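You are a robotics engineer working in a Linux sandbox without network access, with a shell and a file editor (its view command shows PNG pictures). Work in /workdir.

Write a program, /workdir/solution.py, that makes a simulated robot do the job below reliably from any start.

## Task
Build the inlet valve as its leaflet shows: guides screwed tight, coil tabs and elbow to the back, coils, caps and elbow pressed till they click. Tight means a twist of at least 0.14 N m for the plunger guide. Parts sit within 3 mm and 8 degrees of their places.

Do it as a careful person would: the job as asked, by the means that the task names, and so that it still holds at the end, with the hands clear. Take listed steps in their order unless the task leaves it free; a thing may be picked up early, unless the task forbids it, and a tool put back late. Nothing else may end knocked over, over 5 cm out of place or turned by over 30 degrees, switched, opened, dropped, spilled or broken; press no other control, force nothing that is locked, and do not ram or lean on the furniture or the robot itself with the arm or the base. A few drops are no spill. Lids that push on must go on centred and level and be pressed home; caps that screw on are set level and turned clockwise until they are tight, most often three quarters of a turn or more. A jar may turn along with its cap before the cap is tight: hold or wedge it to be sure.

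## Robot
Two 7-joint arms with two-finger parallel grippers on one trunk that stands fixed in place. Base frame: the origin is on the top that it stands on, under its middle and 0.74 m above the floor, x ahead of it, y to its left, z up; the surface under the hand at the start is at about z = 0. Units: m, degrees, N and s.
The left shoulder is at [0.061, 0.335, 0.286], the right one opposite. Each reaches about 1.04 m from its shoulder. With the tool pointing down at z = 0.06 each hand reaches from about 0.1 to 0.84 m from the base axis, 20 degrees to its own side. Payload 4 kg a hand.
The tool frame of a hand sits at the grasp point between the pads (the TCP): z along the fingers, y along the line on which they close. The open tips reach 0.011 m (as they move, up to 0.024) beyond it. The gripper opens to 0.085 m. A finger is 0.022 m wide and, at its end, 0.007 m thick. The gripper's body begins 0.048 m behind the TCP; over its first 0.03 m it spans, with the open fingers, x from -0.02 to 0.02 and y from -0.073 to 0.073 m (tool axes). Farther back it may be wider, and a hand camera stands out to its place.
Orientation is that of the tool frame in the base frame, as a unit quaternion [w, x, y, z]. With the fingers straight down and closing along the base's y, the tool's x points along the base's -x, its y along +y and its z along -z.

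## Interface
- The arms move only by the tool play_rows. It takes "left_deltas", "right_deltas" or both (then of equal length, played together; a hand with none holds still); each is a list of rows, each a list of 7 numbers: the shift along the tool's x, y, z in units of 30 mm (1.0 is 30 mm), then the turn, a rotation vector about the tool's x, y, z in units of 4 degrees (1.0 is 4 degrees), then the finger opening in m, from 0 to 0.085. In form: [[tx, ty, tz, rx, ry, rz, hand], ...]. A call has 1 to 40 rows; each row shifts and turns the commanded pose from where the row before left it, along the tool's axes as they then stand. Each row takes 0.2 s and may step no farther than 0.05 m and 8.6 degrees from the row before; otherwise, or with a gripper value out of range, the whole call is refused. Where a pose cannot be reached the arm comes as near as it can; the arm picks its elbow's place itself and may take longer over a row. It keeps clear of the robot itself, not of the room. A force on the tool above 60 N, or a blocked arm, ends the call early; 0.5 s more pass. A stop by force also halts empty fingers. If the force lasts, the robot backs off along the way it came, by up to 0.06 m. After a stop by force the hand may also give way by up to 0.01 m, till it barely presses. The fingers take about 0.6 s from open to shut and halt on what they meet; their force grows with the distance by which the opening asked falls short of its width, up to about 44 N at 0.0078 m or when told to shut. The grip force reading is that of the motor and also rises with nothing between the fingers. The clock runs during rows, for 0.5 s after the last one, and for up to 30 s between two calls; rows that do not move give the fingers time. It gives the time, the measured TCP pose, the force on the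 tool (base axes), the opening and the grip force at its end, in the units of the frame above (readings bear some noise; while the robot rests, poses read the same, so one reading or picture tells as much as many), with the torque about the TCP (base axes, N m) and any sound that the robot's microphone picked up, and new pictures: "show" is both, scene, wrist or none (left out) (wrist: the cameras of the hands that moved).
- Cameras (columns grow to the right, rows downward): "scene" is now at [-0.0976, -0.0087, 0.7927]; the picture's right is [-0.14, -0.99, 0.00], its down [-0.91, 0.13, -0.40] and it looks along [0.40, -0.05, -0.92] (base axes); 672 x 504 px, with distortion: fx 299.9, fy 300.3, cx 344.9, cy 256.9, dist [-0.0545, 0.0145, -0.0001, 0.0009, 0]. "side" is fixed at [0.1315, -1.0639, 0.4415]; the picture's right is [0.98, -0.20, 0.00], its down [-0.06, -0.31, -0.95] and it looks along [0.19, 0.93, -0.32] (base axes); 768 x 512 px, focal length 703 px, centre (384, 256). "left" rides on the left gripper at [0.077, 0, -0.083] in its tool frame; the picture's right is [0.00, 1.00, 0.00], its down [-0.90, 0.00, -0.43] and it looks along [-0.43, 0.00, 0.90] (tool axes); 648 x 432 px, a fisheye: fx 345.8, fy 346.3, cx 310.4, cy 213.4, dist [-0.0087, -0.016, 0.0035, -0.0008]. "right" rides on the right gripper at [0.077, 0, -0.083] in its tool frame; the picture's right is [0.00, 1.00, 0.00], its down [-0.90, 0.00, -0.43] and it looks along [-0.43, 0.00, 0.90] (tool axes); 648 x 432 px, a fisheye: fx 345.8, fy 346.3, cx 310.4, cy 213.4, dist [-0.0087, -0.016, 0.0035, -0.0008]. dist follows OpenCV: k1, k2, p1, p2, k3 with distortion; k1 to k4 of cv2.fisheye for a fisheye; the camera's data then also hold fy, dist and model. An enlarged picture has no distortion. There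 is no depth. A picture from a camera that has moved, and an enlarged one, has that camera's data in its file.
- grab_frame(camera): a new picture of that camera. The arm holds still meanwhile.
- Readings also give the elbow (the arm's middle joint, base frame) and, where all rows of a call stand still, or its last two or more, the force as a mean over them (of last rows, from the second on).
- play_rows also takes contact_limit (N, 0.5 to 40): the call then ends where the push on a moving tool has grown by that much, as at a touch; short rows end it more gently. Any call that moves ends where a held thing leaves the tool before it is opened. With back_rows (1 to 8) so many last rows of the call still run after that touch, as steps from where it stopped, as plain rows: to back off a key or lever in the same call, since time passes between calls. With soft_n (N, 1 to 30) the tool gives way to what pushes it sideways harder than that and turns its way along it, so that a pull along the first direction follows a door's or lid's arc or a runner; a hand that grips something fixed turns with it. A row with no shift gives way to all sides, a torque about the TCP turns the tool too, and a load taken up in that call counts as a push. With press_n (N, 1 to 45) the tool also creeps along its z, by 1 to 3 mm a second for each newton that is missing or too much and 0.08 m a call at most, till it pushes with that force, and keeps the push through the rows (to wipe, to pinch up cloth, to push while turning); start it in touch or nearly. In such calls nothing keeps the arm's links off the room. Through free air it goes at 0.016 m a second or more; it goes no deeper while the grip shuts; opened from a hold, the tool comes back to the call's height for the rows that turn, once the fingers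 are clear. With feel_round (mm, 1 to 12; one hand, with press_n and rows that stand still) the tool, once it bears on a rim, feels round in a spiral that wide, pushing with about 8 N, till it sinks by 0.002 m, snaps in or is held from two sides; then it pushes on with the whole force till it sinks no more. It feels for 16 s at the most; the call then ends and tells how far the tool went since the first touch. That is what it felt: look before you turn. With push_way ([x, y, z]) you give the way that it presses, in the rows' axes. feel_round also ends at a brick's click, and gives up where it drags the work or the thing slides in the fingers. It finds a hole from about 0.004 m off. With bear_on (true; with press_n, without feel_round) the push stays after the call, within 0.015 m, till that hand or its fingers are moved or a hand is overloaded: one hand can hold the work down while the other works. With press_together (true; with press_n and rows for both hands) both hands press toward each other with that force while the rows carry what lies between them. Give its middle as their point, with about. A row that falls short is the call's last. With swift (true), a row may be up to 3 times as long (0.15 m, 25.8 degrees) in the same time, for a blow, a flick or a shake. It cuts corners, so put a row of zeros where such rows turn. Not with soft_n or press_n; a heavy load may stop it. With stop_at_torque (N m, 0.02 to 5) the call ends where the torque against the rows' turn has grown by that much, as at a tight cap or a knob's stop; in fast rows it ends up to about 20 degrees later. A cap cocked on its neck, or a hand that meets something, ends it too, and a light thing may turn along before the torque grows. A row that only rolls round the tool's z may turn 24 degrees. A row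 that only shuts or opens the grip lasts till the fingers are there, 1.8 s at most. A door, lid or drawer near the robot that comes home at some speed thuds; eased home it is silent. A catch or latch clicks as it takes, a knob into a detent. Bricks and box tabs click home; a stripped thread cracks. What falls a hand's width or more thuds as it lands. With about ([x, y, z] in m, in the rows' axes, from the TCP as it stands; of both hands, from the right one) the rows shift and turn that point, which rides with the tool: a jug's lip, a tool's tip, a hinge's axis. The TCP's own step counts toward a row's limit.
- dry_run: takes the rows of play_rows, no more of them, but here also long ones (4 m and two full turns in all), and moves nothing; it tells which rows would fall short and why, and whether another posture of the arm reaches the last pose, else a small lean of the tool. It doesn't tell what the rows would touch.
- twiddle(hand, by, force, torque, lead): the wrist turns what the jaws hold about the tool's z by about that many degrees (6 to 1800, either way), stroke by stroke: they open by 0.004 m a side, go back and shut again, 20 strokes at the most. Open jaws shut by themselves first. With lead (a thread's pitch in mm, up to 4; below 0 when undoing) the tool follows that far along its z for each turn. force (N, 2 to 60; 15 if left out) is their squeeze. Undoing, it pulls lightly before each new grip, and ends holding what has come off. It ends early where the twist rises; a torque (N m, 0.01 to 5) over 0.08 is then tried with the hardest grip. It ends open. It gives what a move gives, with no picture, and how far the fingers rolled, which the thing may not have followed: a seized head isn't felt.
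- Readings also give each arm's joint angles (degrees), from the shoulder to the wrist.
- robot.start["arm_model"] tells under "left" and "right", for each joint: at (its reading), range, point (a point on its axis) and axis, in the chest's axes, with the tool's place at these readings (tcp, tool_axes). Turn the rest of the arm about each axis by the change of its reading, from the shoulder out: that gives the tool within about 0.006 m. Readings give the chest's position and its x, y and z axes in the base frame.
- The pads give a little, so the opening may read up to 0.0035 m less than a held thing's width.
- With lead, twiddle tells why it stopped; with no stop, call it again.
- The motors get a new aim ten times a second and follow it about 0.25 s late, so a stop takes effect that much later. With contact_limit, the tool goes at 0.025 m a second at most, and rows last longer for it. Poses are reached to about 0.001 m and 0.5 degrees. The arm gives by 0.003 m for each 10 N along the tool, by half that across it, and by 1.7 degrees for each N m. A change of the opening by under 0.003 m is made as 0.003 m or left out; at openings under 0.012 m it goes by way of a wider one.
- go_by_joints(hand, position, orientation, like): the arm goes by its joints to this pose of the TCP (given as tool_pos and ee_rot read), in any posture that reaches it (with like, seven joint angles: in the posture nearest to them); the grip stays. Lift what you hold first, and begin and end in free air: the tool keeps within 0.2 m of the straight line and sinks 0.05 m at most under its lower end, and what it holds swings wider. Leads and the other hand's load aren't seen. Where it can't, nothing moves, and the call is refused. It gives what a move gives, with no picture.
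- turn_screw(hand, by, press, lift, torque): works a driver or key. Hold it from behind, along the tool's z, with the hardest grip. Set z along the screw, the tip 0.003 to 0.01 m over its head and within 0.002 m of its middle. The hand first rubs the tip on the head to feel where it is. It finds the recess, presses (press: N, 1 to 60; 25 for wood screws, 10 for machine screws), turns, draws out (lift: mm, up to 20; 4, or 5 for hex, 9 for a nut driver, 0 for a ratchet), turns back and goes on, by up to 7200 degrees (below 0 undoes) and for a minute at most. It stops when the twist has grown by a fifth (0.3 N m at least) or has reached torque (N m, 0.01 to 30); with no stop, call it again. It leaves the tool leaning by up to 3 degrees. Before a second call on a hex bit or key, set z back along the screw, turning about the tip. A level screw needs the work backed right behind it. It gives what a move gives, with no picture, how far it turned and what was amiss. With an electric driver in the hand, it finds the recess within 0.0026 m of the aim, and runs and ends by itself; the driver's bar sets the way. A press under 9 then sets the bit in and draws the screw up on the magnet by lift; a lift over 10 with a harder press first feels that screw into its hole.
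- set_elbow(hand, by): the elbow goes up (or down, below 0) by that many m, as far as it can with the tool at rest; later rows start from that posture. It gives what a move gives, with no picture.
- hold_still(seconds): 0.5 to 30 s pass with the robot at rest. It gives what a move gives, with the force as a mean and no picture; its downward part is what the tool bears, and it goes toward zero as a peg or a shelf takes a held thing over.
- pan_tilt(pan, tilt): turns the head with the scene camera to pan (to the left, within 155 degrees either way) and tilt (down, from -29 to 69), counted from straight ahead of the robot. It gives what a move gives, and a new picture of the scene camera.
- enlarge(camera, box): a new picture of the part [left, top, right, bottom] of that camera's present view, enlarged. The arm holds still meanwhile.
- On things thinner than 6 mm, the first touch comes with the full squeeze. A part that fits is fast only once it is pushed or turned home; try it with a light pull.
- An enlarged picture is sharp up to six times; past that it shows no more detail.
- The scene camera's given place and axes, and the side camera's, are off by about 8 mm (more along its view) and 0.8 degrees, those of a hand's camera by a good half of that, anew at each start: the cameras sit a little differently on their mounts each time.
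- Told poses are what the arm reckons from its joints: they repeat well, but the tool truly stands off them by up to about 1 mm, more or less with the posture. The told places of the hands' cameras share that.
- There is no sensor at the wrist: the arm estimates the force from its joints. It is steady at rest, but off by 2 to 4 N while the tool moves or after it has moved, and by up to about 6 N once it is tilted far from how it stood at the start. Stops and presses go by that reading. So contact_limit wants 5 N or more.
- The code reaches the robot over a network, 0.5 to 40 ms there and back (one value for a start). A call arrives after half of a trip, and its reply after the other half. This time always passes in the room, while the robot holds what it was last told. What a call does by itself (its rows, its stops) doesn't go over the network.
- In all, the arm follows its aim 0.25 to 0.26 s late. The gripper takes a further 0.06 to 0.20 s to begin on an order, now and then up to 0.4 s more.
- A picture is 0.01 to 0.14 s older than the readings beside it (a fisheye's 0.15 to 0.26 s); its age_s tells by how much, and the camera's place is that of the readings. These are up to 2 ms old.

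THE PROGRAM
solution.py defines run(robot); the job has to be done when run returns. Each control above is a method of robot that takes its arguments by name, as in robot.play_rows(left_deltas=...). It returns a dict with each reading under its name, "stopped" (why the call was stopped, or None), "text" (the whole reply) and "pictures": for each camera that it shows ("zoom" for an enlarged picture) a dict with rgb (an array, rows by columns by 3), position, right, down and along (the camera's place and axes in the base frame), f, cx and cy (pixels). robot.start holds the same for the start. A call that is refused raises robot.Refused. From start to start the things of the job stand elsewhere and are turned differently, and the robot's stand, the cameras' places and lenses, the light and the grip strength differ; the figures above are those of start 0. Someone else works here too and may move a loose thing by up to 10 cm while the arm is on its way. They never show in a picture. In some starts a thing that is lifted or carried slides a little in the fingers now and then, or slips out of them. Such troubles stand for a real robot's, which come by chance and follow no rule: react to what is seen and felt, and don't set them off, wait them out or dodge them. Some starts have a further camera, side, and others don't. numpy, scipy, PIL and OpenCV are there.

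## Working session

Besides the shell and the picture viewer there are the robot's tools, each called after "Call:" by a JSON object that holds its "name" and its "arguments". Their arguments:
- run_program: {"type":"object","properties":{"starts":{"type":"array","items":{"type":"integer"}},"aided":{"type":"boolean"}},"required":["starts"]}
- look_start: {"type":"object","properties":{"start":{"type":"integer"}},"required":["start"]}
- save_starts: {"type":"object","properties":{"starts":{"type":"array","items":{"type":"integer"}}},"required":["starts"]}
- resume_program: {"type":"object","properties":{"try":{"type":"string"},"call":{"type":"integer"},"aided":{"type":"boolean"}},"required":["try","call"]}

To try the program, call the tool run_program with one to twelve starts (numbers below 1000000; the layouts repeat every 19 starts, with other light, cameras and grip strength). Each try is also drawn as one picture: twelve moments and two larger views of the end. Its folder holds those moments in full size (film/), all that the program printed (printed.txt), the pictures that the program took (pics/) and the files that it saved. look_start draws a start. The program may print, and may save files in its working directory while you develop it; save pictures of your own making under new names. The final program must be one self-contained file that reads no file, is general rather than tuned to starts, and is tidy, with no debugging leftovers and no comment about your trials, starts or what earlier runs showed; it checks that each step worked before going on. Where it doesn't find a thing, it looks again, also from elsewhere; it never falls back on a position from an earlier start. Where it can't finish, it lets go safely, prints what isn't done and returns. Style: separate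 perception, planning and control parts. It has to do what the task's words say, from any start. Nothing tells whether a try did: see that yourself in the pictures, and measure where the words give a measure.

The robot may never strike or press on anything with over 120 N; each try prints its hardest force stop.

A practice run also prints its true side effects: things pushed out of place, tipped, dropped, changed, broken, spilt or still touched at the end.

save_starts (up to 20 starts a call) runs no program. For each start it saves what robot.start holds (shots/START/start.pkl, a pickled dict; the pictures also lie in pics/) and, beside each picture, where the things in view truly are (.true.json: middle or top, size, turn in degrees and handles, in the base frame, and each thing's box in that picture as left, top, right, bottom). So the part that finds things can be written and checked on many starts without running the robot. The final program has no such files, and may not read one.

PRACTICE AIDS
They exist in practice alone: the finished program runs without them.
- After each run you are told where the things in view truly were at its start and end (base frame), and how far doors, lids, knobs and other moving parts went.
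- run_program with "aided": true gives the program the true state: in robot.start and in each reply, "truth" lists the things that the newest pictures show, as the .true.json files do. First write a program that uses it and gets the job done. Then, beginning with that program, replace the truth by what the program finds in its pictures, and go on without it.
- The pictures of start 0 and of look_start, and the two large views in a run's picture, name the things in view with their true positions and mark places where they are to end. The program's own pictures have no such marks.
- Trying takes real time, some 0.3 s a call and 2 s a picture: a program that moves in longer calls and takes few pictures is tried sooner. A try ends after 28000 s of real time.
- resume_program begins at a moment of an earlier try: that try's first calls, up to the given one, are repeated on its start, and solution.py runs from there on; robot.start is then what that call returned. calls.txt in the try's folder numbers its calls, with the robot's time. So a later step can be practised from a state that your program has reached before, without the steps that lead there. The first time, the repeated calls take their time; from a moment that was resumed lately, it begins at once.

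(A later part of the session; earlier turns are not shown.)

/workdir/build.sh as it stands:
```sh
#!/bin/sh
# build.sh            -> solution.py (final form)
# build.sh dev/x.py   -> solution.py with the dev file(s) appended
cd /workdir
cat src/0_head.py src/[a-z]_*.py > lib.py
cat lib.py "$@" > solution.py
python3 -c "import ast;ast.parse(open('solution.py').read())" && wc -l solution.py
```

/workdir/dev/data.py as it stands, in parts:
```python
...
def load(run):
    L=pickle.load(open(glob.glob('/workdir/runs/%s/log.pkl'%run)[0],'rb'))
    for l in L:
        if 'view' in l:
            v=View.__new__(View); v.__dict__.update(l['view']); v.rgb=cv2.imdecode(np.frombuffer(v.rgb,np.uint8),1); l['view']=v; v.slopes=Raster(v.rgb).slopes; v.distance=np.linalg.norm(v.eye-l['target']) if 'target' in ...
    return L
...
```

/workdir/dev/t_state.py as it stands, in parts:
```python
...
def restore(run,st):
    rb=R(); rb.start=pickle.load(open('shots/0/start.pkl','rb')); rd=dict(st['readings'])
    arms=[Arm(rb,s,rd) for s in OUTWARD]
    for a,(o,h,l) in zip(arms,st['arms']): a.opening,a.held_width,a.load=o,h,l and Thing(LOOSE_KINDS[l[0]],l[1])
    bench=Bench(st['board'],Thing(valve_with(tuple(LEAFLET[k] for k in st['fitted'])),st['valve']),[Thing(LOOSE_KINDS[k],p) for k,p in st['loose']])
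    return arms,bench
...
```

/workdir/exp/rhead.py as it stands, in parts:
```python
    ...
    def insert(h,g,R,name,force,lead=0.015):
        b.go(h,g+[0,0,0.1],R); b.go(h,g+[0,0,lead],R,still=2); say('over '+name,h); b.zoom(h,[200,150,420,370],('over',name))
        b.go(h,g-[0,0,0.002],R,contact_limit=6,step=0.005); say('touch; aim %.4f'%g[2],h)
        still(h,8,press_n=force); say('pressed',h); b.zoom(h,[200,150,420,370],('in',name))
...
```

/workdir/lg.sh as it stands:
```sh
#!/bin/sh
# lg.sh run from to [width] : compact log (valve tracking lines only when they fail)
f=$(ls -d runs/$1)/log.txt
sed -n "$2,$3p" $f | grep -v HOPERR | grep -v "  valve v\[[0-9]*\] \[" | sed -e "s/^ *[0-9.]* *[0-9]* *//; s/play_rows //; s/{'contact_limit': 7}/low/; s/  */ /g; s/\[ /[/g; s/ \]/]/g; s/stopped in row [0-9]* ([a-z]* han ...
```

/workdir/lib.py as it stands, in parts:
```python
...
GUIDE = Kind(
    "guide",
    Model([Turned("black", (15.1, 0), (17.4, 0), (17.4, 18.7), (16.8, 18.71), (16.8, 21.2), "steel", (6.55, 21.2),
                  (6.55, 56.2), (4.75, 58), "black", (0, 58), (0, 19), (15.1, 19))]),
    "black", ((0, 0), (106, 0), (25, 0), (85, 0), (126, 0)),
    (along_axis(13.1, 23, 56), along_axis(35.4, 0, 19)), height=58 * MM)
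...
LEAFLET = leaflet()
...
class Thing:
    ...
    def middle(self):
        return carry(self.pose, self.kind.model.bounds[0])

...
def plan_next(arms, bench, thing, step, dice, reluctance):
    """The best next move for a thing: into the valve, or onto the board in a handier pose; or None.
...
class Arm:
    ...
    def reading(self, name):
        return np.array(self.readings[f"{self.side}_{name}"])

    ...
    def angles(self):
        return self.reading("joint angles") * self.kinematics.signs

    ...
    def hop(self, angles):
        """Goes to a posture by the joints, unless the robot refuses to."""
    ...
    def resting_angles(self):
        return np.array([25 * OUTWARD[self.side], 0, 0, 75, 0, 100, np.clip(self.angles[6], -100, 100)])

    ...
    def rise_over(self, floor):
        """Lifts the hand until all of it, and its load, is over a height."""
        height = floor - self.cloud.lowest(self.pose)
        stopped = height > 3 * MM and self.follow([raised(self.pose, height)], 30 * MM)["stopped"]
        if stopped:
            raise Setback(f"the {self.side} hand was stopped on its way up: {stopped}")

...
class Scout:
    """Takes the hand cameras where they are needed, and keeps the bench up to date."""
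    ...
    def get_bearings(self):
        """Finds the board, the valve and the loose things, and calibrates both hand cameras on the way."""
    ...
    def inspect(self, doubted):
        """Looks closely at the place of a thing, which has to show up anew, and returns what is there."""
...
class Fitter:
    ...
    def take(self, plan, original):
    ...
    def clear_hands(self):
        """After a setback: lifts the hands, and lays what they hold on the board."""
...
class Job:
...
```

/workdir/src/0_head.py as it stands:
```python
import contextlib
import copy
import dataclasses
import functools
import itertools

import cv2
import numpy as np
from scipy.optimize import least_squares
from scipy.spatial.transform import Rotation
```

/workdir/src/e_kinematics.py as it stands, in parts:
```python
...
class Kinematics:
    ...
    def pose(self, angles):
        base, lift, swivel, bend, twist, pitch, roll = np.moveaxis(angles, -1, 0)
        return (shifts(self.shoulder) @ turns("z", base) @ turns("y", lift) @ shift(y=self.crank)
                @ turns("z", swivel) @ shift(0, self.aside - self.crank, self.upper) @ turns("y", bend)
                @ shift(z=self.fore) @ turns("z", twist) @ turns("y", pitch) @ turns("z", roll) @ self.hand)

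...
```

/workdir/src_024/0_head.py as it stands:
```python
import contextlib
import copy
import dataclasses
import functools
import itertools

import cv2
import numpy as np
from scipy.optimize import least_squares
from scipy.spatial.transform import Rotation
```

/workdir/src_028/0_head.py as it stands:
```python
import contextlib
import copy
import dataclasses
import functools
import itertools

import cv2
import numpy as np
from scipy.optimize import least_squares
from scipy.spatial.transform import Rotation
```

```bash
cd /workdir; grep -n SETBACK runs/028_start117/log.txt | head -20; cat dev/t_state.py; cat dev/t_board.py; cat dev/rec.py; cat dev/ed.py; ls shots
```

```text
206: 818.8   63 !!! SETBACK the left arm finds no way to its goal call 450
215: 866.8   66 !!! SETBACK go_by_joints was refused: it found no way there; nothing moved call 481
216: 868.1   66 !!! SETBACK go_by_joints was refused: it found no way there; nothing moved call 482
217: 869.5   66 !!! SETBACK the left arm finds no way to its goal call 483
218: 870.5   67 !!! SETBACK go_by_joints was refused: it found no way there; nothing moved call 484
219: 870.5   67 !!! SETBACK go_by_joints was refused: it found no way there; nothing moved call 484
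220: 872.0   67 !!! SETBACK go_by_joints was refused: it found no way there; nothing moved call 485
221: 873.4   67 !!! SETBACK go_by_joints was refused: it found no way there; nothing moved call 486
222: 876.3   67 !!! SETBACK the left arm finds no way to its goal call 488
223: 877.2   67 !!! SETBACK go_by_joints was refused: it found no way there; nothing moved call 489
224: 877.2   67 !!! SETBACK go_by_joints was refused: it found no way there; nothing moved call 489
225: 878.7   67 !!! SETBACK go_by_joints was refused: it found no way there; nothing moved call 490
226: 880.1   67 !!! SETBACK go_by_joints was refused: it found no way there; nothing moved call 491
227: 883.0   68 !!! SETBACK the left arm finds no way to its goal call 493
228: 883.9   68 !!! SETBACK go_by_joints was refused: it found no way there; nothing moved call 494
229: 883.9   68 !!! SETBACK go_by_joints was refused: it found no way there; nothing moved call 494
230: 886.8   68 !!! SETBACK go_by_joints was refused: it found no way there; nothing moved call 496
231: 888.2   68 !!! SETBACK go_by_joints was refused: it found no way there; nothing moved call 497
232: 889.6   68 !!! SETBACK the left arm finds no way to its goal call 498
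233: 890.5   68 !!! SETBACK go_by_joints was refused: it found no way there; nothing moved call 499
import sys; sys.path.insert(0,'dev')
from data import *
import lib
class R: pass
def restore(run,st):
    rb=R(); rb.start=pickle.load(open('shots/0/start.pkl','rb')); rd=dict(st['readings'])
    arms=[Arm(rb,s,rd) for s in OUTWARD]
    for a,(o,h,l) in zip(arms,st['arms']): a.opening,a.held_width,a.load=o,h,l and Thing(LOOSE_KINDS[l[0]],l[1])
    bench=Bench(st['board'],Thing(valve_with(tuple(LEAFLET[k] for k in st['fitted'])),st['valve']),[Thing(LOOSE_KINDS[k],p) for k,p in st['loose']])
    return arms,bench
if __name__=='__main__':
  for run in sys.argv[1:]:
    for st in pickle.load(open('runs/%s/states.pkl'%run,'rb')):
        if 'no way to its' not in st['m']: continue
        arms,bench=restore(run,st); side,goal=st['goal']; arm=arms[side=='right']; K=arm.kinematics
        print(run,st['n'],side,arm.angles.round(),arm.pose[:3,3],'goal',goal[:3,3],K.postures(goal).round(),K.awkwardness(K.postures(goal)))
        kc=lib.keeps_clear
        def kc2(cloud,poses,obs,room=.012):
            r=kc(cloud,poses,obs,room)
            if not r: print('     blocked',[(g[[0,-1]].round(4),g.min().round(4),g.argmin(),len(g)) for g in (cloud.clearance(poses,[o]) for o in obs)])
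            return r
        lib.keeps_clear=kc2
        for floor in (.135,.22):
            print('  floor',floor,K.postures(raised(goal,max(0,floor-arm.cloud.lowest(goal)))).round())
            w=next(routes(arm,bench,[goal],floor,True,.003),None); print('  ->',w and np.round(w))
        lib.keeps_clear=kc
import sys,pickle,json; sys.path.insert(0,'.')
from lib import *
import time
for i in range(19):
    s=pickle.load(open(f'shots/{i}/start.pkl','rb')); T=json.load(open(f'shots/{i}/pics/000_scene.true.json'))['things']
    b=[t for t in T if 'board' in t['name']][0]
    t0=time.time(); p=find_board([View(s['pictures']['scene'])],5*MM)
    print(i,None if p is None else (np.round((p[:2,3]-b['centre'][:2])*1000),round(np.degrees(np.arctan2(p[1,0],p[0,0])))),b['yaw'],round(time.time()-t0,2))


# ---- development only ----
import pickle, time, traceback, resource
np.set_printoptions(precision=2, suppress=True, linewidth=200)
ELB = []
LOG, TXT, NOW = [], open('log.txt', 'w'), dict(t=0.0, n=0, truth=None)
def say(*a): print('%6.1f %4.0f' % (NOW['t'], time.process_time()), *a, file=TXT, flush=True)
def mm(x): return np.round(np.array(x) * 1000, 1)
def mv(a, b): return (move_between(a, b) * [1e3, 1e3, 1e3, 57.3, 57.3, 57.3]).round(1)
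def tell(t): return 'None' if t is None else '%s@%s tilt %.0f hd %.0f sup %.2f sh %.2f' % (t.kind.name, mm(t.middle), t.tilt, heading(t.pose), t.support, t.share)
def wrap(owner, name, after=None, before=None):
    old = owner[name] if isinstance(owner, dict) else getattr(owner, name)
    def new(*a, **k):
        if before: before(*a, **k)
        r = old(*a, **k)
        if after: after(r, *a, **k)
        return r
    owner.__setitem__(name, new) if isinstance(owner, dict) else setattr(owner, name, new)
def on_call(r, arm, control, **k):
    NOW['t'] = r.get('t', NOW['t']); NOW['n'] += 1; NOW['truth'] = r.get('truth', NOW['truth'])
    opts = {a: b for a, b in k.items() if a not in ('left_deltas', 'right_deltas', 'hand', 'push_way', 'box', 'camera', 'position', 'orientation', 'like')}
    if abs(arm.angles[2]) > 35 and abs(arm.angles[1]) > 15 and opts: say('  SWIVEL', arm.side, control, arm.angles.round(), mm(arm.reading('elbow')))
    if control == 'go_by_joints' and not r.get('stopped') and not r.get('heard'):
        e = arm.reading("joint angles") - k['like']
        if np.abs(e).max() > 10 and abs(k['like'][1]) > 8: say('  HOPERR', arm.side, e.round(), np.round(k['like']))
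        return
    if control == 'dry_run':
        NOW['n'] -= 0
        if r.get(arm.side + ' hand would fall short'): say('  dry', str(r.get(arm.side + ' hand would fall short')).split('(row')[-1][:28], 'J')
    elif control == 'set_elbow': pass
    elif opts or r.get('stopped') or r.get('heard') or control == 'go_by_joints':
        say('  #%d' % NOW['n'], arm.side[0], control, opts, mm(arm.pose[:3, 3]), 'F', arm.reading('ft_force'), 'Tz', arm.reading('wrist_torque')[2], 'w', mm(arm.reading('width')), 'g', arm.reading('grasp_force'), 'STOP ' + r['stopped'][:70] if r.get('stopped') else '', 'HEARD %s' % r['heard'] if r.get('heard') else '', 'rolled %s' % r['fingers rolled'] if 'fingers rolled' in r else '')
def on_picture(view, arm, bench, target, radius):
    v = dict(view.__dict__); v['rgb'] = cv2.imencode('.jpg', np.ascontiguousarray(view.rgb), [1, 95, cv2.IMWRITE_JPEG_SAMPLING_FACTOR, 0x111111])[1].tobytes(); v['blinds'] = []; del v['slopes']
    view.index = len(LOG)
    LOG.append(dict(side=arm.side, view=v, truth=arm.readings.get('truth'), gap=arm.gap, target=target, board=bench.board, valve=bench.valve and bench.valve.pose, t=NOW['t'], fitted=[LEAFLET.index(s) for s in NOW['job'].scout.fitted], load=arm.load and (LOOSE_KINDS.index(arm.load.kind), arm.load.pose), fits=[]))
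def mark(views, *things):
    for v in views: LOG[v.index]['fits'] += [(LOOSE_KINDS.index(t.kind), t.pose) for t in things if t]
    return 'v%s' % [v.index for v in views]
def true_near(t):
    T = [x for x in NOW['truth'] or [] if t.kind.name.split()[-1] in x['name'] and x['name'] != 'plunger guide' * (t.kind is PLUNGER)]
    x = min(T, key=lambda x: np.linalg.norm(t.middle - x['centre']), default=None)
    return '' if x is None else 'TRUE %s tilt %s yaw %s' % (mm(x['centre']), x['tilt'], x['yaw'])
G = globals()
wrap(Arm, 'call', on_call); wrap(Arm, 'picture', on_picture)
wrap(Arm, 'grip', lambda r, arm, o: say('  grip', mm(o), '->', mm(r), 'g', arm.reading('grasp_force'), 'F', arm.reading('ft_force'), 'Tz', arm.reading('wrist_torque')[2], 'dT %.2f' % (NOW['tz'] - arm.reading('wrist_torque')[2])), lambda arm, o: NOW.update(tz=arm.reading('wrist_torque')[2]))
wrap(Job, 'run', before=lambda job: NOW.update(job=job))
wrap(Job, 'do', before=lambda job, a, step: say('=== DO', step, 'attempt', a, 'call', NOW['n'], 'MB', resource.getrusage(0).ru_maxrss // 1000))
def on_setback(e, m):
    say('!!! SETBACK', m, 'call', NOW['n'])
    b = NOW['job'].scout.bench
    if b: STATES.append(dict(m=m, n=NOW['n'], board=b.board, valve=b.valve and b.valve.pose, fitted=[LEAFLET.index(s) for s in NOW['job'].scout.fitted], loose=[(LOOSE_KINDS.index(t.kind), t.pose) for t in b.loose], readings={k: v for k, v in NOW['job'].scout.arms[0].readings.items() if k != 'pictures'}, goal=NOW.get('goal'), arms=[(a.opening, a.held_width, a.load and (LOOSE_KINDS.index(a.load.kind), a.load.pose)) for a in NOW['job'].scout.arms]))
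STATES = []
wrap(Setback, '__init__', before=on_setback)
wrap(Arm, 'travel', before=lambda arm, b, g, *a: NOW.update(goal=(arm.side, g)))
wrap(G, 'calibrate', lambda r, views, v: say('calibrate', r and mv(np.eye(4), r[0]), r and tell(r[1])))
wrap(G, 'study', lambda r, views, b, e: say('study', mark(views, *best_of(r)), '; '.join(tell(t) for t in best_of(r) if t.kind not in HOLDERS)))
wrap(G, 'glimpse', lambda r, view, b: mark([view], *r))
wrap(Scout, 'take_stock', lambda r, s, v: say('stock', 'wanting', {k.name: s.wanting(k) for k in LOOSE_KINDS if k not in HOLDERS and s.wanting(k)}))
wrap(G, 'plan_next', lambda p, *a: say('plan', p and '%s final %s lean %.0f/%.0f open %s/%s cost %.1f goal %s grip %s' % (p.arm.side, p.final, lean(p.thing.pose @ p.grip), lean(p.goal @ p.grip), mm(p.opening), mm(p.release), p.cost, mm(p.goal[:3, 3]), mm(p.grip[:3, 3])), p and true_near(p.thing)))
def true_off(t, R):
    T = [x for x in NOW['truth'] or [] if t.kind.name.split()[-1] in x['name'] and x['name'] != 'plunger guide' * (t.kind is PLUNGER)]
    p = t.kind.model.skin(2 * MM)[0]; c = carry(t.pose, (p.min(0) + p.max(0)) / 2)
    x = min(T, key=lambda x: np.linalg.norm(c - x['centre']), default=None)
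    return '' if x is None else 'true-it %s tilt %s/%.0f' % (mm((x['centre'] - c) @ R), x['tilt'], t.tilt)
wrap(G, 'follow_valve', lambda r, v, view: say('  valve', mark([view]), r and mv(v.pose, r.pose)[[0, 1, 2, 5]], r and round(r.support, 2)))
wrap(G, 'follow_load', lambda r, l, view: say('  load', mark([view], r and Thing(r.kind, view.tool @ r.pose)), r and mm(r.middle - l.middle), r and round(apart(l.pose, r.pose)[1]), r and round(r.support, 2), true_off(Thing(l.kind, view.tool @ (r or l).pose), view.tool[:3, :3])))
wrap(Misfit, 'engaged', lambda r, m, s: say('  engaged', r, mm([m.across, m.height]), np.round([m.tilt, m.turned], 1)))
wrap(Scout, 'review', lambda m, *a: m and say('  misfit', mm([m.across, m.height]), np.round([m.tilt, m.turned], 1)))
wrap(G, 'seated_part', lambda r, s, v, o, views: say('  seated', mark(views, r), tell(r), true_near(r or Thing(s.kind, v.pose @ s.home))))
wrap(G, 'seems_gone', lambda r, s, *a: r and say('  DOUBT', s))
wrap(G, 'fit_thing', lambda r, t, views, reaches, loose, *a: reaches == (3, 2, 1) and loose is SLIDING and len(views) == 1 and say('  hoverfit', mark(views, r), mm(r.middle - t.middle), round(r.support, 2), 'was', round(t.support, 2)))
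wrap(Arm, 'lower', lambda r, arm, goal, *a: say('  lower', mv(goal, arm.pose)))
real_run = run
def run(robot):
    try: real_run(robot)
    except Exception: say(traceback.format_exc()); print("EXC")
    finally: say('END', [(t['name'][-9:], t['centre'], t['tilt'], t['yaw']) for t in NOW['truth'] or []]); pickle.dump(LOG, open('log.pkl', 'wb')); pickle.dump(STATES, open('states.pkl', 'wb')); pickle.dump(ELB, open('elb.pkl', 'wb'))
def sub(p,a,b):
    import glob
    p=glob.glob('/workdir/src/%s*'%p)[0] if '/' not in p else '/workdir/'+p
    s=open(p).read(); assert s.count(a)==1,(p,s.count(a),a); open(p,'w').write(s.replace(a,b))
0
1
10
11
113
12
13
132
14
15
151
16
17
170
18
189
2
200
201
202
203
204
205
206
207
208
209
210
211
212
213
214
3
4
5
6
7
8
9
```

```bash
cd /workdir; ./lg.sh 028_start117 170 222 190; python3 dev/t_state.py 028_start117 | head -60
```

```text
load v[74] [-0.1 -0.5 -0.1] 1 0.68 true-it [-1 0.6 0.7] tilt 1/1
#390 l low [287.9 53.8 105.] F [1.2 -1.2 -0.1] Tz -0.05 w 12.8 g 40.2 STOP 
lower [1.3 -0.2 -6.6 0.2 -0.1 0.]
load v[75] [-0.1 0.3 -0.1] 0 0.7 true-it [-0.6 0.3 -0.3] tilt 0/0
engaged True [0.2 5.3] [0.2 0.]
grip 29.1 -> 28.8 g 0.1 F [1 -1.1 -0.5] Tz -0.04 dT -0.01
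grip 22.1 -> 22.1 g 0.0 F [-0.3 -2 0.3] Tz -0.16 dT 0.01
#404 l low [288.9 54.7 106.4] F [1.6 -0.6 1.8] Tz -0.1 w 22.1 g 0.0 
lower [1 0.6 -1.1 0.2 0.2 -0.2]
grip 10.1 -> 12.8 g 18.1 F [-0.3 -1.9 1.3] Tz -0.1 dT 0.00
#406 l {press_n: 6, stop_at_torque: 0.3} [288.5 53.2 105.5] F [-0.8 -2.3 5.1] Tz -0.17 w 12.8 g 18.4 
SWIVEL left twiddle [-4 50 -74 119 58 60 171.] [380.2 318 558.9]
#407 l twiddle {by: 1260, force: 20, torque: 0.15, lead: 1.5} [287.6 52.8 101.3] F [-1.5 -1.4 -1.5] Tz -0.26 w 19.5 g 0.1 rolled 960.0
#408 l twiddle {by: 1260, force: 20, torque: 0.15, lead: 1.5} [287.3 52.7 100.9] F [0.5 -2 -1.6] Tz -0.15 w 19.5 g 0.1 STOP the twist at the wrist rose to the torque asked for rolled 12.0
grip 25.1 -> 25.0 g 0.1 F [0.4 -2 -1.7] Tz -0.15 dT 0.00
grip 43.4 -> 43.5 g 0.0 F [0.1 1 1.2] Tz -0.04 dT -0.01
#418 l low [288.6 54.4 77.6] F [-0.3 -0.6 0.4] Tz -0.08 w 43.5 g 0.2 
lower [0.2 0.1 0 0 0.1 -0.3]
grip 29.9 -> 35.8 g 25.9 F [-1.5 -3.1 2.] Tz -0.07 dT -0.01
grip 43.4 -> 43.5 g 0.0 F [-1.2 -0.4 0.2] Tz -0.12 dT 0.38
grip 29.9 -> 35.8 g 26.8 F [-0.4 -2.6 -1.7] Tz -0.13 dT 0.04
grip 43.4 -> 43.5 g 0.1 F [-0.1 -2.6 0.8] Tz -0.16 dT 0.31
grip 29.9 -> 35.8 g 27.2 F [-2.8 -2.8 1.8] Tz -0.06 dT 0.01
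grip 43.4 -> 43.5 g 0.1 F [-1.2 -2.1 -1.5] Tz -0.23 dT 0.50
seated v[78, 79] guide@[288.4 54.5 77.5] sup 0.52 sh 0.48 TRUE [288 54 78.] tilt 0 yaw -48.0
misfit [0.2 0.5] [0.1 0.]
=== DO guide (blue seat) attempt 0 call 438 MB 422
study v[80, 81] guide@[154.7 231 14.2] tilt 107 hd -134 sup 0.68 sh 0.45; diaphragm@[197.4 246.6 22.7] tilt 80 hd 180 sup 0.25 sh -0.06
plan left final False lean 57/50 open 45.4/51.4 cost 7.9 goal [222.3 252.1 11.] grip [-13.2 0.3 25.8] TRUE [154 230 14.] tilt 107 yaw 50.0
grip 45.4 -> 46.4 g 0.1 F [-0.9 2.2 -2.2] Tz 0.11 dT 0.00
!!! SETBACK the left arm finds no way to its goal call 450
=== DO guide (blue seat) attempt 1 call 451 MB 433
study v[82, 83] guide@[154.6 230.3 14.1] tilt 107 hd -134 sup 0.62 sh 0.47; diaphragm@[197.4 273.8 20.3] tilt 115 hd 180 sup 0.29 sh 0.00
plan left final False lean 57/50 open 45.4/51.4 cost 7.9 goal [222.3 252.1 11.] grip [-13.2 0.3 25.8] TRUE [154 230 14.] tilt 107 yaw 50.0
grip 45.4 -> 46.4 g 0.1 F [-1.9 -0.2 0.8] Tz -0.33 dT -0.01
hoverfit v[84] [-0.2 0.5 0.] 0.71 was 0.62
#472 l low [155.5 230.4 28.1] F [-1.7 1 -3.9] Tz -0.08 w 46.4 g 0.0 
lower [0.6 -1.1 0 -0.1 0.1 -0.]
grip 26.4 -> 35.2 g 52.8 F [-2 1.4 -3.8] Tz -0.05 dT -0.03
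!!! SETBACK go_by_joints was refused: it found no way there; nothing moved call 481
!!! SETBACK go_by_joints was refused: it found no way there; nothing moved call 482
!!! SETBACK the left arm finds no way to its goal call 483
!!! SETBACK go_by_joints was refused: it found no way there; nothing moved call 484
!!! SETBACK go_by_joints was refused: it found no way there; nothing moved call 484
!!! SETBACK go_by_joints was refused: it found no way there; nothing moved call 485
!!! SETBACK go_by_joints was refused: it found no way there; nothing moved call 486
!!! SETBACK the left arm finds no way to its goal call 488
028_start117 450 left [-33.  43.  -3.  72. -16.  93. -32.] [0.3601 0.0081 0.2045] goal [0.1552 0.2316 0.068 ] [[  22.   52.    0.  138.  -32.   49. -174.]
 [  22.   52.    0.  138.  148.  -49.    6.]] [   inf 1.7711]
  floor 0.135 [[ 22.  34.   0. 138. -27.  64. 176.]
 [ 22.  34.   0. 138. 153. -64.  -4.]]
  -> None
  floor 0.22 [[ 22.  18.   0. 134. -24.  83. 167.]
 [ 22.  18.   0. 134. 156. -83. -13.]]
  -> [[-39.  11.  -0.  94.  12.  64. -29.]
 [-30. -11.  -0. 114.  41.  35. -26.]
 [ -3. -20.   0. 120.  70.   5. -23.]
 [  2. -34.   0. 140.  98. -24. -20.]
 [-12. -39.   0. 140. 127. -53. -16.]
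 [ 22.  18.   0. 134. 156. -83. -13.]]
028_start117 483 left [  3. -24. -38. 132. 112. -17. -44.] [0.3333 0.009  0.3899] goal [0.22   0.2388 0.0613] [[ -70.   47.   -0.  126.   28.   56.    4.]
 [ -70.   47.   -0.  126. -152.  -56. -176.]] [ 0. inf]
  floor 0.135 [[ -70.   31.   -0.  125.   24.   72.   13.]
 [ -70.   31.   -0.  125. -156.  -72. -167.]]
  -> [[-53. -12.  -0. 139.  75.   6. -34.]
 [-61.   0.  -0. 129.  37.  28. -25.]
 [-47.  19.  -0. 110.  -0.  51. -16.]
 [-70.  31.  -0. 125.  24.  72.  13.]]
  floor 0.22 [[ -70.   20.   -0.  120.   23.   87.   19.]
 [ -70.   20.   -0.  120. -157.  -87. -161.]]
  -> [[-56. -15.  -0. 137.  75.  11. -33.]
 [-65.  -5.  -0. 124.  37.  38. -23.]
 [-47.  13.  -0. 101.  -0.  66. -12.]
 [-70.  20.  -0. 120.  23.  87.  19.]]
028_start117 488 left [  2. -24. -38. 132. 112. -16. -44.] [0.3332 0.0088 0.3899] goal [ 0.2204 -0.1879  0.101 ] [[ -73.   43.   -0.   83.    0.   54.   17.]
 [ -73.   43.   -0.   83. -180.  -54. -163.]] [0.0056    inf]
  floor 0.135 [[ -73.   38.   -0.   78.    0.   65.   17.]
 [ -73.   38.   -0.   78. -180.  -65. -163.]]
  -> [[-64.  -3.  -0. 131.  74.  11. -23.]
 [-78.  16.  -0. 109.  37.  38.  -3.]
 [-73.  38.  -0.  78.   0.  65.  17.]]
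  floor 0.22 [[ -73.   34.   -0.   68.    0.   78.   17.]
 [ -73.   34.   -0.   68. -180.  -78. -163.]]
  -> [[-67.  -6.  -0. 129.  74.  15. -23.]
 [-81.  12.  -0. 104.  37.  46.  -3.]
 [-73.  34.  -0.  68.   0.  78.  17.]]
028_start117 493 left [  0. -24. -38. 132. 113. -15. -45.] [0.333  0.0085 0.3896] goal [ 0.4406 -0.1488  0.101 ] [[ -51.   51.   -0.   65.    0.   64.  -21.]
 [ -51.   51.   -0.   65. -180.  -64.  159.]] [ 0. inf]
  floor 0.135 [[ -51.   47.   -0.   59.    0.   74.  -21.]
 [ -51.   47.   -0.   59. -180.  -74.  159.]]
  -> [[-59.   1.  -0. 127.  75.  14. -37.]
 [-65.  23.  -0.  99.  38.  44. -29.]
 [-51.  47.  -0.  59.   0.  74. -21.]]
  floor 0.22 [[ -51.   45.   -0.   48.    0.   87.  -21.]
 [ -51.   45.   -0.   48. -180.  -87.  159.]]
  -> [[-62.  -2.  -0. 126.  75.  19. -37.]
 [-67.  20.  -0.  93.  38.  53. -29.]
 [-51.  45.  -0.  48.   0.  87. -21.]]
028_start117 498 left [ -1. -23. -37. 132. 114. -15. -46.] [0.3349 0.0077 0.3901] goal [0.4422 0.2112 0.101 ] [[ -17.   29.   -0.  112.    0.   39.  -47.]
 [ -17.   29.   -0.  112. -180.  -39.  133.]] [ 0. inf]
  floor 0.135 [[ -17.   21.   -0.  107.    0.   52.  -47.]
 [ -17.   21.   -0.  107. -180.  -52.  133.]]
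  -> [[-44. -10.  -0. 137.  76.   8. -46.]
 [-41.   3.  -0. 126.  38.  30. -47.]
 [-17.  21.  -0. 107.   0.  52. -47.]]
  floor 0.22 [[ -17.   15.   -0.   98.    0.   67.  -47.]
 [ -17.   15.   -0.   98. -180.  -67.  133.]]
```

```bash
cd /workdir; sed -n 470,492p runs/028_start117/calls.txt | cut -c1-420; python3 - <<'E'
import pickle
s=pickle.load(open('shots/0/start.pkl','rb'))
print(s['arm_model']['left']['range'], s['arm_model']['left'].keys())
E
```

```text
470 849.8 s play_rows
471 850.7 s play_rows
472 853.4 s play_rows
473 855.2 s play_rows
474 856.5 s play_rows
475 857.7 s play_rows
476 858.6 s play_rows
477 859.7 s play_rows
478 861.0 s play_rows
479 862.4 s play_rows
480 863.5 s play_rows
481 866.8 s go_by_joints
482 868.1 s play_rows
483 869.5 s play_rows
484 870.5 s play_rows
485 872.0 s play_rows
486 873.4 s play_rows
487 874.8 s play_rows
488 876.3 s play_rows
489 877.2 s play_rows
490 878.7 s play_rows
491 880.1 s play_rows
492 881.5 s play_rows
[[-175.0, 175.0], [-126.0, 126.0], [-175.0, 175.0], [2.0, 145.0], [-175.0, 175.0], [-117.0, 117.0], [-175.0, 175.0]] dict_keys(['at', 'range', 'point', 'axis', 'slides', 'tcp', 'tool_axes'])
```

```bash
cd /workdir; ls dev exp; cat > dev/x_hop.py <<'E'


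def run(robot):
    np.set_printoptions(precision=3, suppress=True, linewidth=200)
    s = Scout(robot); L, R = s.arms
    R.hop(R.resting_angles())
    def go(a, tag=''):
        a = np.array(a, float)
        try:
            ok = L.hop(a)
        except Setback as e: ok = e
        print(tag, a, ok, L.angles.round(), L.pose[:3, 3], L.reading('elbow'), 'want', L.kinematics.pose(a)[:3, 3])
        return ok
    def back():
        go([0, -10, 0, 115, 60, 20, -30], 'b1'); go([3, -24, -38, 132, 112, -17, -44], 'b2')
    back()
    for a in ([-53, -12, 0, 139, 75, 6, -34], [-64, -3, 0, 131, 74, 11, -23], [-44, -10, 0, 137, 76, 8, -46], [-61, 0, 0, 129, 37, 28, -25],
              [-30, -20, 0, 130, 112, -17, -44], [-70, 20, 0, 120, 23, 87, 19], [25, 0, 0, 75, 0, 100, -44]):
        if go(a, 'try') is True: back()
E
sh build.sh dev/x_hop.py
```

```text
dev:
collect.py
data.py
depth.py
ed.py
loads.pkl
loads.py
mount.pkl
rec.py
s_plunger.py
s_stats.py
show_spots.py
spots.pkl
st_plot.py
studies.py
studies_a.pkl
studies_b.pkl
studies_c.pkl
studies_d.pkl
sv.py
t_board.py
t_cal.py
t_col.py
t_plan.py
t_route.py
t_spot.py
t_state.py
t_valve.py
vthr.py
x_hop.py
zv.py

exp:
base.py
e3.py
e4.py
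e5.py
e6.py
e7.py
partfit.py
partfit2.py
rhead.py
shapefit.py
util.py
valve.pkl
valve2.pkl
valve3.pkl
valvefit.py
valvefit2.py
valvefit3.py
2523 solution.py
```

Call:
{"name": "run_program", "arguments": {"starts": [117], "aided": true}}

```text
start 117: the program ran to its end; ended at 93 s after 24 calls; force stops 0; side effects: none; picture: runs/030_start117/film.png
truly, at the start (base frame, m): valve diaphragm middle [0.165, -0.065, 0.008], turned -124.0 degrees; steel plunger middle [0.264, -0.269, 0.026], turned -109.0 degrees; filter screen middle [0.387, 0.05, 0.021], turned -52.0 degrees; valve diaphragm middle [0.346, -0.249, 0.019], turned 145.0 degrees; steel plunger middle [0.394, 0.108, 0.026], turned 83.0 degrees; filter screen middle [0.403, -0.058, 0.021], turned -140.0 degrees; plunger guide middle [0.154, 0.23, 0.014], turned 50.0 degrees; red coil middle [0.282, -0.116, 0.027], turned 171.0 degrees; red dust cap middle [0.13, 0.117, 0.017], turned -56.0 degrees; plunger guide middle [0.114, -0.16, 0.014], turned -139.0 degrees; blue coil middle [0.293, 0.33, 0.027], turned -164.0 degrees; blue dust cap middle [0.352, -0.115, 0.028], turned -96.0 degrees; outlet elbow middle [0.367, 0.279, 0.02], turned -60.0 degrees; valve leaflet middle [0.611, -0.25, 0.133], turned -90.0 degrees; valve job board middle [0.341, 0.02, 0.017], turned -90.0 degrees; valve body middle [0.271, 0.02, 0.034], turned -90.0 degrees
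truly, at the end (base frame, m): valve diaphragm middle [0.165, -0.065, 0.008], turned -124.0 degrees; steel plunger middle [0.264, -0.269, 0.026], turned -109.0 degrees; filter screen middle [0.387, 0.05, 0.021], turned -52.0 degrees; valve diaphragm middle [0.346, -0.249, 0.019], turned 145.0 degrees; steel plunger middle [0.394, 0.108, 0.026], turned 83.0 degrees; filter screen middle [0.403, -0.058, 0.021], turned -140.0 degrees; plunger guide middle [0.154, 0.23, 0.014], turned 50.0 degrees; red coil middle [0.282, -0.116, 0.027], turned 171.0 degrees; red dust cap middle [0.13, 0.117, 0.017], turned -56.0 degrees; plunger guide middle [0.114, -0.16, 0.014], turned -139.0 degrees; blue coil middle [0.293, 0.33, 0.027], turned -164.0 degrees; blue dust cap middle [0.352, -0.115, 0.028], turned -96.0 degrees; outlet elbow middle [0.367, 0.279, 0.02], turned -60.0 degrees; valve body middle [0.271, 0.02, 0.034], turned -90.0 degrees; valve job board middle [0.341, 0.02, 0.017], turned -90.0 degrees
e [ -2. -10.   1. 115.  60.  21. -30.] [0.558 0.42  0.492] [-0.013  0.337  0.7  ] want [0.558 0.42  0.492]
b2 [  3. -24. -38. 132. 112. -17. -44.] True [  4. -24. -38. 132. 112. -18. -44.] [0.337 0.014 0.388] [-0.118  0.323  0.667] want [0.338 0.014 0.388]
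try [-44. -10.   0. 137.  76.   8. -46.] True [-41. -10.  -2. 137.  75.   7. -45.] [0.388 0.07  0.318] [0.009 0.382 0.7  ] want [0.388 0.07  0.318]
b1 [  0. -10.   0. 115.  60.  20. -30.] True [ -2. -10.   1. 115.  61.  20. -31.] [0.558 0.42  0.493] [-0.013  0.338  0.7  ] want [0.558 0.42  0.492]
b2 [  3. -24. -38. 132. 112. -17. -44.] True [  5. -25. -39. 132. 112. -18. -44.] [0.337 0.014 0.387] [-0.119  0.321  0.666] want [0.338 0.014 0.388]
try [-61.   0.   0. 129.  37.  28. -25.] True [-50.   0. -11. 128.  37.  28. -25.] [0.322 0.036 0.246] [0.065 0.332 0.707] want [0.321 0.036 0.247]
b1 [  0. -10.   0. 115.  60.  20. -30.] True [  0. -10.   0. 115.  59.  20. -29.] [0.558 0.421 0.492] [-0.014  0.335  0.7  ] want [0.558 0.42  0.492]
b2 [  3. -24. -38. 132. 112. -17. -44.] True [  4. -24. -39. 132. 111. -18. -43.] [0.338 0.014 0.388] [-0.117  0.324  0.668] want [0.338 0.014 0.388]
try [-30. -20.   0. 130. 112. -17. -44.] True [-31. -20.   0. 130. 114. -16. -47.] [0.379 0.047 0.441] [-0.061  0.408  0.681] want [0.379 0.047 0.44 ]
b1 [  0. -10.   0. 115.  60.  20. -30.] True [ -0. -10.   0. 115.  59.  20. -29.] [0.558 0.42  0.492] [-0.013  0.336  0.7  ] want [0.558 0.42  0.492]
b2 [  3. -24. -38. 132. 112. -17. -44.] True [  4. -24. -38. 132. 111. -18. -43.] [0.337 0.014 0.388] [-0.118  0.325  0.667] want [0.338 0.014 0.388]
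try [-70.  20.   0. 120.  23.  87.  19.] True [-68.  20.  -3. 120.  23.  88.  18.] [0.22  0.241 0.245] [0.12  0.197 0.681] want [0.22  0.241 0.245]
b1 [  0. -10.   0. 115.  60.  20. -30.] True [ -0. -10.   0. 115.  59.  20. -29.] [0.558 0.42  0.492] [-0.013  0.336  0.7  ] want [0.558 0.42  0.492]
b2 [  3. -24. -38. 132. 112. -17. -44.] True [  4. -24. -39. 132. 111. -17. -44.] [0.338 0.014 0.387] [-0.117  0.324  0.668] want [0.338 0.014 0.388]
try [ 25.   0.   0.  75.   0. 100. -44.] True [ 29.   0.  -4.  75.  -0. 100. -44.] [0.36  0.469 0.48 ] [0.057 0.334 0.707] want [0.36  0.468 0.48 ]
b1 [  0. -10.   0. 115.  60.  20. -30.] True [  1. -10.  -1. 115.  59.  20. -29.] [0.558 0.42  0.492] [-0.013  0.334  0.7  ] want [0.558 0.42  0.492]
b2 [  3. -24. -38. 132. 112. -17. -44.] True [  5. -25. -39. 132. 112. -18. -44.] [0.338 0.014 0.388] [-0.119  0.321  0.667] want [0.338 0.014 0.388]
```

```bash
cd /workdir; grep -v '^b[12]' runs/030_start117/printed.txt; python3 - <<'E'
import sys; sys.path.insert(0,'dev')
from t_state import *
for st in pickle.load(open('runs/028_start117/states.pkl','rb'))[:5]:
    arms,bench=restore('',st)
    print(st['m'],st['n'],[ (a.angles.round(),a.pose[:3,3].round(3),a.reading('elbow')) for a in arms])
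E
```

```text
try [-53. -12.   0. 139.  75.   6. -34.] True [-52. -12.  -1. 139.  75.   6. -34.] [0.327 0.025 0.316] [0.01  0.402 0.697] want [0.327 0.025 0.316]
try [-64.  -3.   0. 131.  74.  11. -23.] True [-56.  -3.  -8. 131.  73.  11. -23.] [ 0.309 -0.055  0.313] [0.052 0.351 0.706] want [ 0.309 -0.055  0.312]
try [-44. -10.   0. 137.  76.   8. -46.] True [-41. -10.  -2. 137.  75.   7. -45.] [0.388 0.07  0.318] [0.009 0.382 0.7  ] want [0.388 0.07  0.318]
try [-61.   0.   0. 129.  37.  28. -25.] True [-50.   0. -11. 128.  37.  28. -25.] [0.322 0.036 0.246] [0.065 0.332 0.707] want [0.321 0.036 0.247]
try [-30. -20.   0. 130. 112. -17. -44.] True [-31. -20.   0. 130. 114. -16. -47.] [0.379 0.047 0.441] [-0.061  0.408  0.681] want [0.379 0.047 0.44 ]
try [-70.  20.   0. 120.  23.  87.  19.] True [-68.  20.  -3. 120.  23.  88.  18.] [0.22  0.241 0.245] [0.12  0.197 0.681] want [0.22  0.241 0.245]
try [ 25.   0.   0.  75.   0. 100. -44.] True [ 29.   0.  -4.  75.  -0. 100. -44.] [0.36  0.469 0.48 ] [0.057 0.334 0.707] want [0.36  0.468 0.48 ]
the left arm finds no way to its goal 450 [(array([-33.,  43.,  -3.,  72., -16.,  93., -32.]), array([0.36 , 0.008, 0.204]), array([0.3039, 0.1809, 0.595 ])), (array([ -5.,  -0., -20.,  75.,  -0., 100., 100.]), array([ 0.361, -0.469,  0.48 ]), array([ 0.0581, -0.336 ,  0.7069]))]
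go_by_joints was refused: it found no way there; nothing moved 481 [(array([ -3., -22.,  -0., 136., 111., -36., -16.]), array([0.382, 0.14 , 0.39 ]), array([-0.0989,  0.3449,  0.675 ])), (array([ -5.,  -0., -20.,  75.,  -0., 100., 100.]), array([ 0.361, -0.469,  0.48 ]), array([ 0.0581, -0.336 ,  0.7069]))]
go_by_joints was refused: it found no way there; nothing moved 482 [(array([ -4., -24., -18., 135., 110., -25., -28.]), array([0.357, 0.075, 0.39 ]), array([-0.113 ,  0.3471,  0.6691])), (array([ -5.,  -0., -20.,  75.,  -0., 100., 100.]), array([ 0.361, -0.469,  0.48 ]), array([ 0.0581, -0.336 ,  0.7069]))]
the left arm finds no way to its goal 483 [(array([  3., -24., -38., 132., 112., -17., -44.]), array([0.333, 0.009, 0.39 ]), array([-0.1171,  0.3288,  0.6679])), (array([ -5.,  -0., -20.,  75.,  -0., 100., 100.]), array([ 0.36 , -0.469,  0.48 ]), array([ 0.0581, -0.336 ,  0.7069]))]
go_by_joints was refused: it found no way there; nothing moved 484 [(array([  2., -24., -38., 132., 112., -17., -44.]), array([0.333, 0.009, 0.39 ]), array([-0.116 ,  0.3288,  0.6681])), (array([ -5.,  -0., -20.,  75.,  -0., 100., 100.]), array([ 0.361, -0.469,  0.48 ]), array([ 0.0581, -0.336 ,  0.7069]))]
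```

```bash
cd /workdir; cat > dev/x_hop.py <<'E'


def run(robot):
    np.set_printoptions(precision=3, suppress=True, linewidth=200)
    job = Job(robot); s = job.scout; L, R = s.arms
    s.get_bearings()
    thing = min((t for t in s.bench.loose if t.kind is GUIDE), key=lambda t: -t.middle[1])
    thing = [t for t in s.inspect(thing) if t.kind is GUIDE][0]
    plan = plan_next(s.arms, s.bench, thing, LEAFLET[6], s.dice, 2)
    print(plan.arm.side, plan.grip)
    for i in range(3):
        try: job.fitter.take(plan, thing); break
        except Setback as e: print(e); job.fitter.clear_hands()
    print(L.angles, L.load is not None)
    def go(a, tag=''):
        a = np.array(a, float)
        try:
            ok = L.hop(a)
        except Setback as e: ok = e
        print(tag, a, ok, L.angles.round(), L.pose[:3, 3], 'want', L.kinematics.pose(a)[:3, 3], L.reading('width'))
        return ok
    L.rise_over(0.18)
    def back():
        go([-3, -22, 0, 136, 111, -36, -16], 'b1')
    back()
    for a in ([-28, -17, 0, 137, 93, -15, -25], [-53, -12, 0, 139, 75, 6, -34], [-64, -3, 0, 131, 74, 11, -23], [-44, -10, 0, 137, 76, 8, -46], [-61, 0, 0, 129, 37, 28, -25],
              [-30, -20, 0, 130, 112, -17, -44], [-70, 20, 0, 120, 23, 87, 19], [25, 0, 0, 75, 0, 100, -44], [0, -10, 0, 115, 60, 20, -30]):
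        if go(a, 'try') is True: back()
E
sh build.sh dev/x_hop.py
```

```text
2532 solution.py
```

Call:
{"name": "run_program", "arguments": {"starts": [117], "aided": true}}

```text
start 117: the program ran to its end; ended at 171 s after 101 calls; force stops 0; side effects: valve guide is still touched; picture: runs/031_start117/film.png
truly, at the start (base frame, m): valve diaphragm middle [0.165, -0.065, 0.008], turned -124.0 degrees; steel plunger middle [0.264, -0.269, 0.026], turned -109.0 degrees; filter screen middle [0.387, 0.05, 0.021], turned -52.0 degrees; valve diaphragm middle [0.346, -0.249, 0.019], turned 145.0 degrees; steel plunger middle [0.394, 0.108, 0.026], turned 83.0 degrees; filter screen middle [0.403, -0.058, 0.021], turned -140.0 degrees; plunger guide middle [0.154, 0.23, 0.014], turned 50.0 degrees; red coil middle [0.282, -0.116, 0.027], turned 171.0 degrees; red dust cap middle [0.13, 0.117, 0.017], turned -56.0 degrees; plunger guide middle [0.114, -0.16, 0.014], turned -139.0 degrees; blue coil middle [0.293, 0.33, 0.027], turned -164.0 degrees; blue dust cap middle [0.352, -0.115, 0.028], turned -96.0 degrees; outlet elbow middle [0.367, 0.279, 0.02], turned -60.0 degrees; valve leaflet middle [0.611, -0.25, 0.133], turned -90.0 degrees; valve job board middle [0.341, 0.02, 0.017], turned -90.0 degrees; valve body middle [0.271, 0.02, 0.034], turned -90.0 degrees
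truly, at the end (base frame, m): valve diaphragm middle [0.165, -0.065, 0.008], turned -124.0 degrees; steel plunger middle [0.264, -0.269, 0.026], turned -109.0 degrees; filter screen middle [0.387, 0.05, 0.021], turned -52.0 degrees; valve diaphragm middle [0.346, -0.249, 0.019], turned 145.0 degrees; steel plunger middle [0.394, 0.108, 0.026], turned 83.0 degrees; filter screen middle [0.403, -0.058, 0.021], turned -140.0 degrees; plunger guide middle [0.394, 0.144, 0.38], turned -171.0 degrees; red coil middle [0.282, -0.116, 0.027], turned 171.0 degrees; red dust cap middle [0.13, 0.117, 0.017], turned -56.0 degrees; plunger guide middle [0.114, -0.16, 0.014], turned -139.0 degrees; blue coil middle [0.293, 0.33, 0.027], turned -164.0 degrees; blue dust cap middle [0.352, -0.115, 0.028], turned -96.0 degrees; outlet elbow middle [0.367, 0.279, 0.02], turned -60.0 degrees; valve body middle [0.271, 0.02, 0.034], turned -90.0 degrees; valve job board middle [0.341, 0.02, 0.017], turned -90.0 degrees
left [[-0.707  0.02   0.707 -0.011]
 [ 0.014  1.    -0.014  0.   ]
 [-0.707  0.    -0.707  0.026]
 [ 0.     0.     0.     1.   ]]
the left arm finds no way to its goal
[ 23.2  56.1   0.1 134.6 148.9 -52.8   6.2] True
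b1 [ -3. -22.   0. 136. 111. -36. -16.] True [ -3. -22.  -0. 136. 111. -36. -16.] [0.383 0.142 0.387] want [0.382 0.142 0.387] 0.0346
try [-28. -17.   0. 137.  93. -15. -25.] True [-28. -17.  -0. 137.  91. -15. -23.] [0.38  0.067 0.378] want [0.38  0.067 0.378] 0.0346
b1 [ -3. -22.   0. 136. 111. -36. -16.] True [ -3. -22.  -0. 136. 112. -36. -17.] [0.383 0.142 0.386] want [0.382 0.142 0.387] 0.0346
try [-53. -12.   0. 139.  75.   6. -34.] False [ -3. -22.  -0. 136. 112. -36. -17.] [0.383 0.142 0.386] want [0.327 0.025 0.316] 0.0346
try [-64.  -3.   0. 131.  74.  11. -23.] False [ -3. -22.  -0. 136. 112. -36. -17.] [0.383 0.142 0.386] want [ 0.309 -0.055  0.312] 0.0346
try [-44. -10.   0. 137.  76.   8. -46.] False [ -3. -22.  -0. 136. 112. -36. -17.] [0.383 0.142 0.386] want [0.388 0.07  0.318] 0.0346
try [-61.   0.   0. 129.  37.  28. -25.] False [ -3. -22.  -0. 136. 112. -36. -17.] [0.383 0.142 0.386] want [0.321 0.036 0.247] 0.0346
try [-30. -20.   0. 130. 112. -17. -44.] True [-31. -20.   1. 130. 112. -16. -44.] [0.379 0.047 0.44 ] want [0.379 0.047 0.44 ] 0.0346
b1 [ -3. -22.   0. 136. 111. -36. -16.] True [ -3. -22.   0. 136. 111. -36. -16.] [0.382 0.142 0.387] want [0.382 0.142 0.387] 0.0346
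try [-70.  20.   0. 120.  23.  87.  19.] False [ -3. -22.   0. 136. 111. -36. -16.] [0.382 0.142 0.387] want [0.22  0.241 0.245] 0.0346
try [ 25.   0.   0.  75.   0. 100. -44.] False [ -3. -22.   0. 136. 111. -36. -16.] [0.382 0.142 0.387] want [0.36  0.468 0.48 ] 0.0346
try [  0. -10.   0. 115.  60.  20. -30.] False [ -3. -22.   0. 136. 111. -36. -16.] [0.382 0.142 0.387] want [0.558 0.42  0.492] 0.0346
```

```bash
cd /workdir; cat runs/031_start117/printed.txt
```

```text
left [[-0.707  0.02   0.707 -0.011]
 [ 0.014  1.    -0.014  0.   ]
 [-0.707  0.    -0.707  0.026]
 [ 0.     0.     0.     1.   ]]
the left arm finds no way to its goal
[ 23.2  56.1   0.1 134.6 148.9 -52.8   6.2] True
b1 [ -3. -22.   0. 136. 111. -36. -16.] True [ -3. -22.  -0. 136. 111. -36. -16.] [0.383 0.142 0.387] want [0.382 0.142 0.387] 0.0346
try [-28. -17.   0. 137.  93. -15. -25.] True [-28. -17.  -0. 137.  91. -15. -23.] [0.38  0.067 0.378] want [0.38  0.067 0.378] 0.0346
b1 [ -3. -22.   0. 136. 111. -36. -16.] True [ -3. -22.  -0. 136. 112. -36. -17.] [0.383 0.142 0.386] want [0.382 0.142 0.387] 0.0346
try [-53. -12.   0. 139.  75.   6. -34.] False [ -3. -22.  -0. 136. 112. -36. -17.] [0.383 0.142 0.386] want [0.327 0.025 0.316] 0.0346
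try [-64.  -3.   0. 131.  74.  11. -23.] False [ -3. -22.  -0. 136. 112. -36. -17.] [0.383 0.142 0.386] want [ 0.309 -0.055  0.312] 0.0346
try [-44. -10.   0. 137.  76.   8. -46.] False [ -3. -22.  -0. 136. 112. -36. -17.] [0.383 0.142 0.386] want [0.388 0.07  0.318] 0.0346
try [-61.   0.   0. 129.  37.  28. -25.] False [ -3. -22.  -0. 136. 112. -36. -17.] [0.383 0.142 0.386] want [0.321 0.036 0.247] 0.0346
try [-30. -20.   0. 130. 112. -17. -44.] True [-31. -20.   1. 130. 112. -16. -44.] [0.379 0.047 0.44 ] want [0.379 0.047 0.44 ] 0.0346
b1 [ -3. -22.   0. 136. 111. -36. -16.] True [ -3. -22.   0. 136. 111. -36. -16.] [0.382 0.142 0.387] want [0.382 0.142 0.387] 0.0346
try [-70.  20.   0. 120.  23.  87.  19.] False [ -3. -22.   0. 136. 111. -36. -16.] [0.382 0.142 0.387] want [0.22  0.241 0.245] 0.0346
try [ 25.   0.   0.  75.   0. 100. -44.] False [ -3. -22.   0. 136. 111. -36. -16.] [0.382 0.142 0.387] want [0.36  0.468 0.48 ] 0.0346
try [  0. -10.   0. 115.  60.  20. -30.] False [ -3. -22.   0. 136. 111. -36. -16.] [0.382 0.142 0.387] want [0.558 0.42  0.492] 0.0346
```

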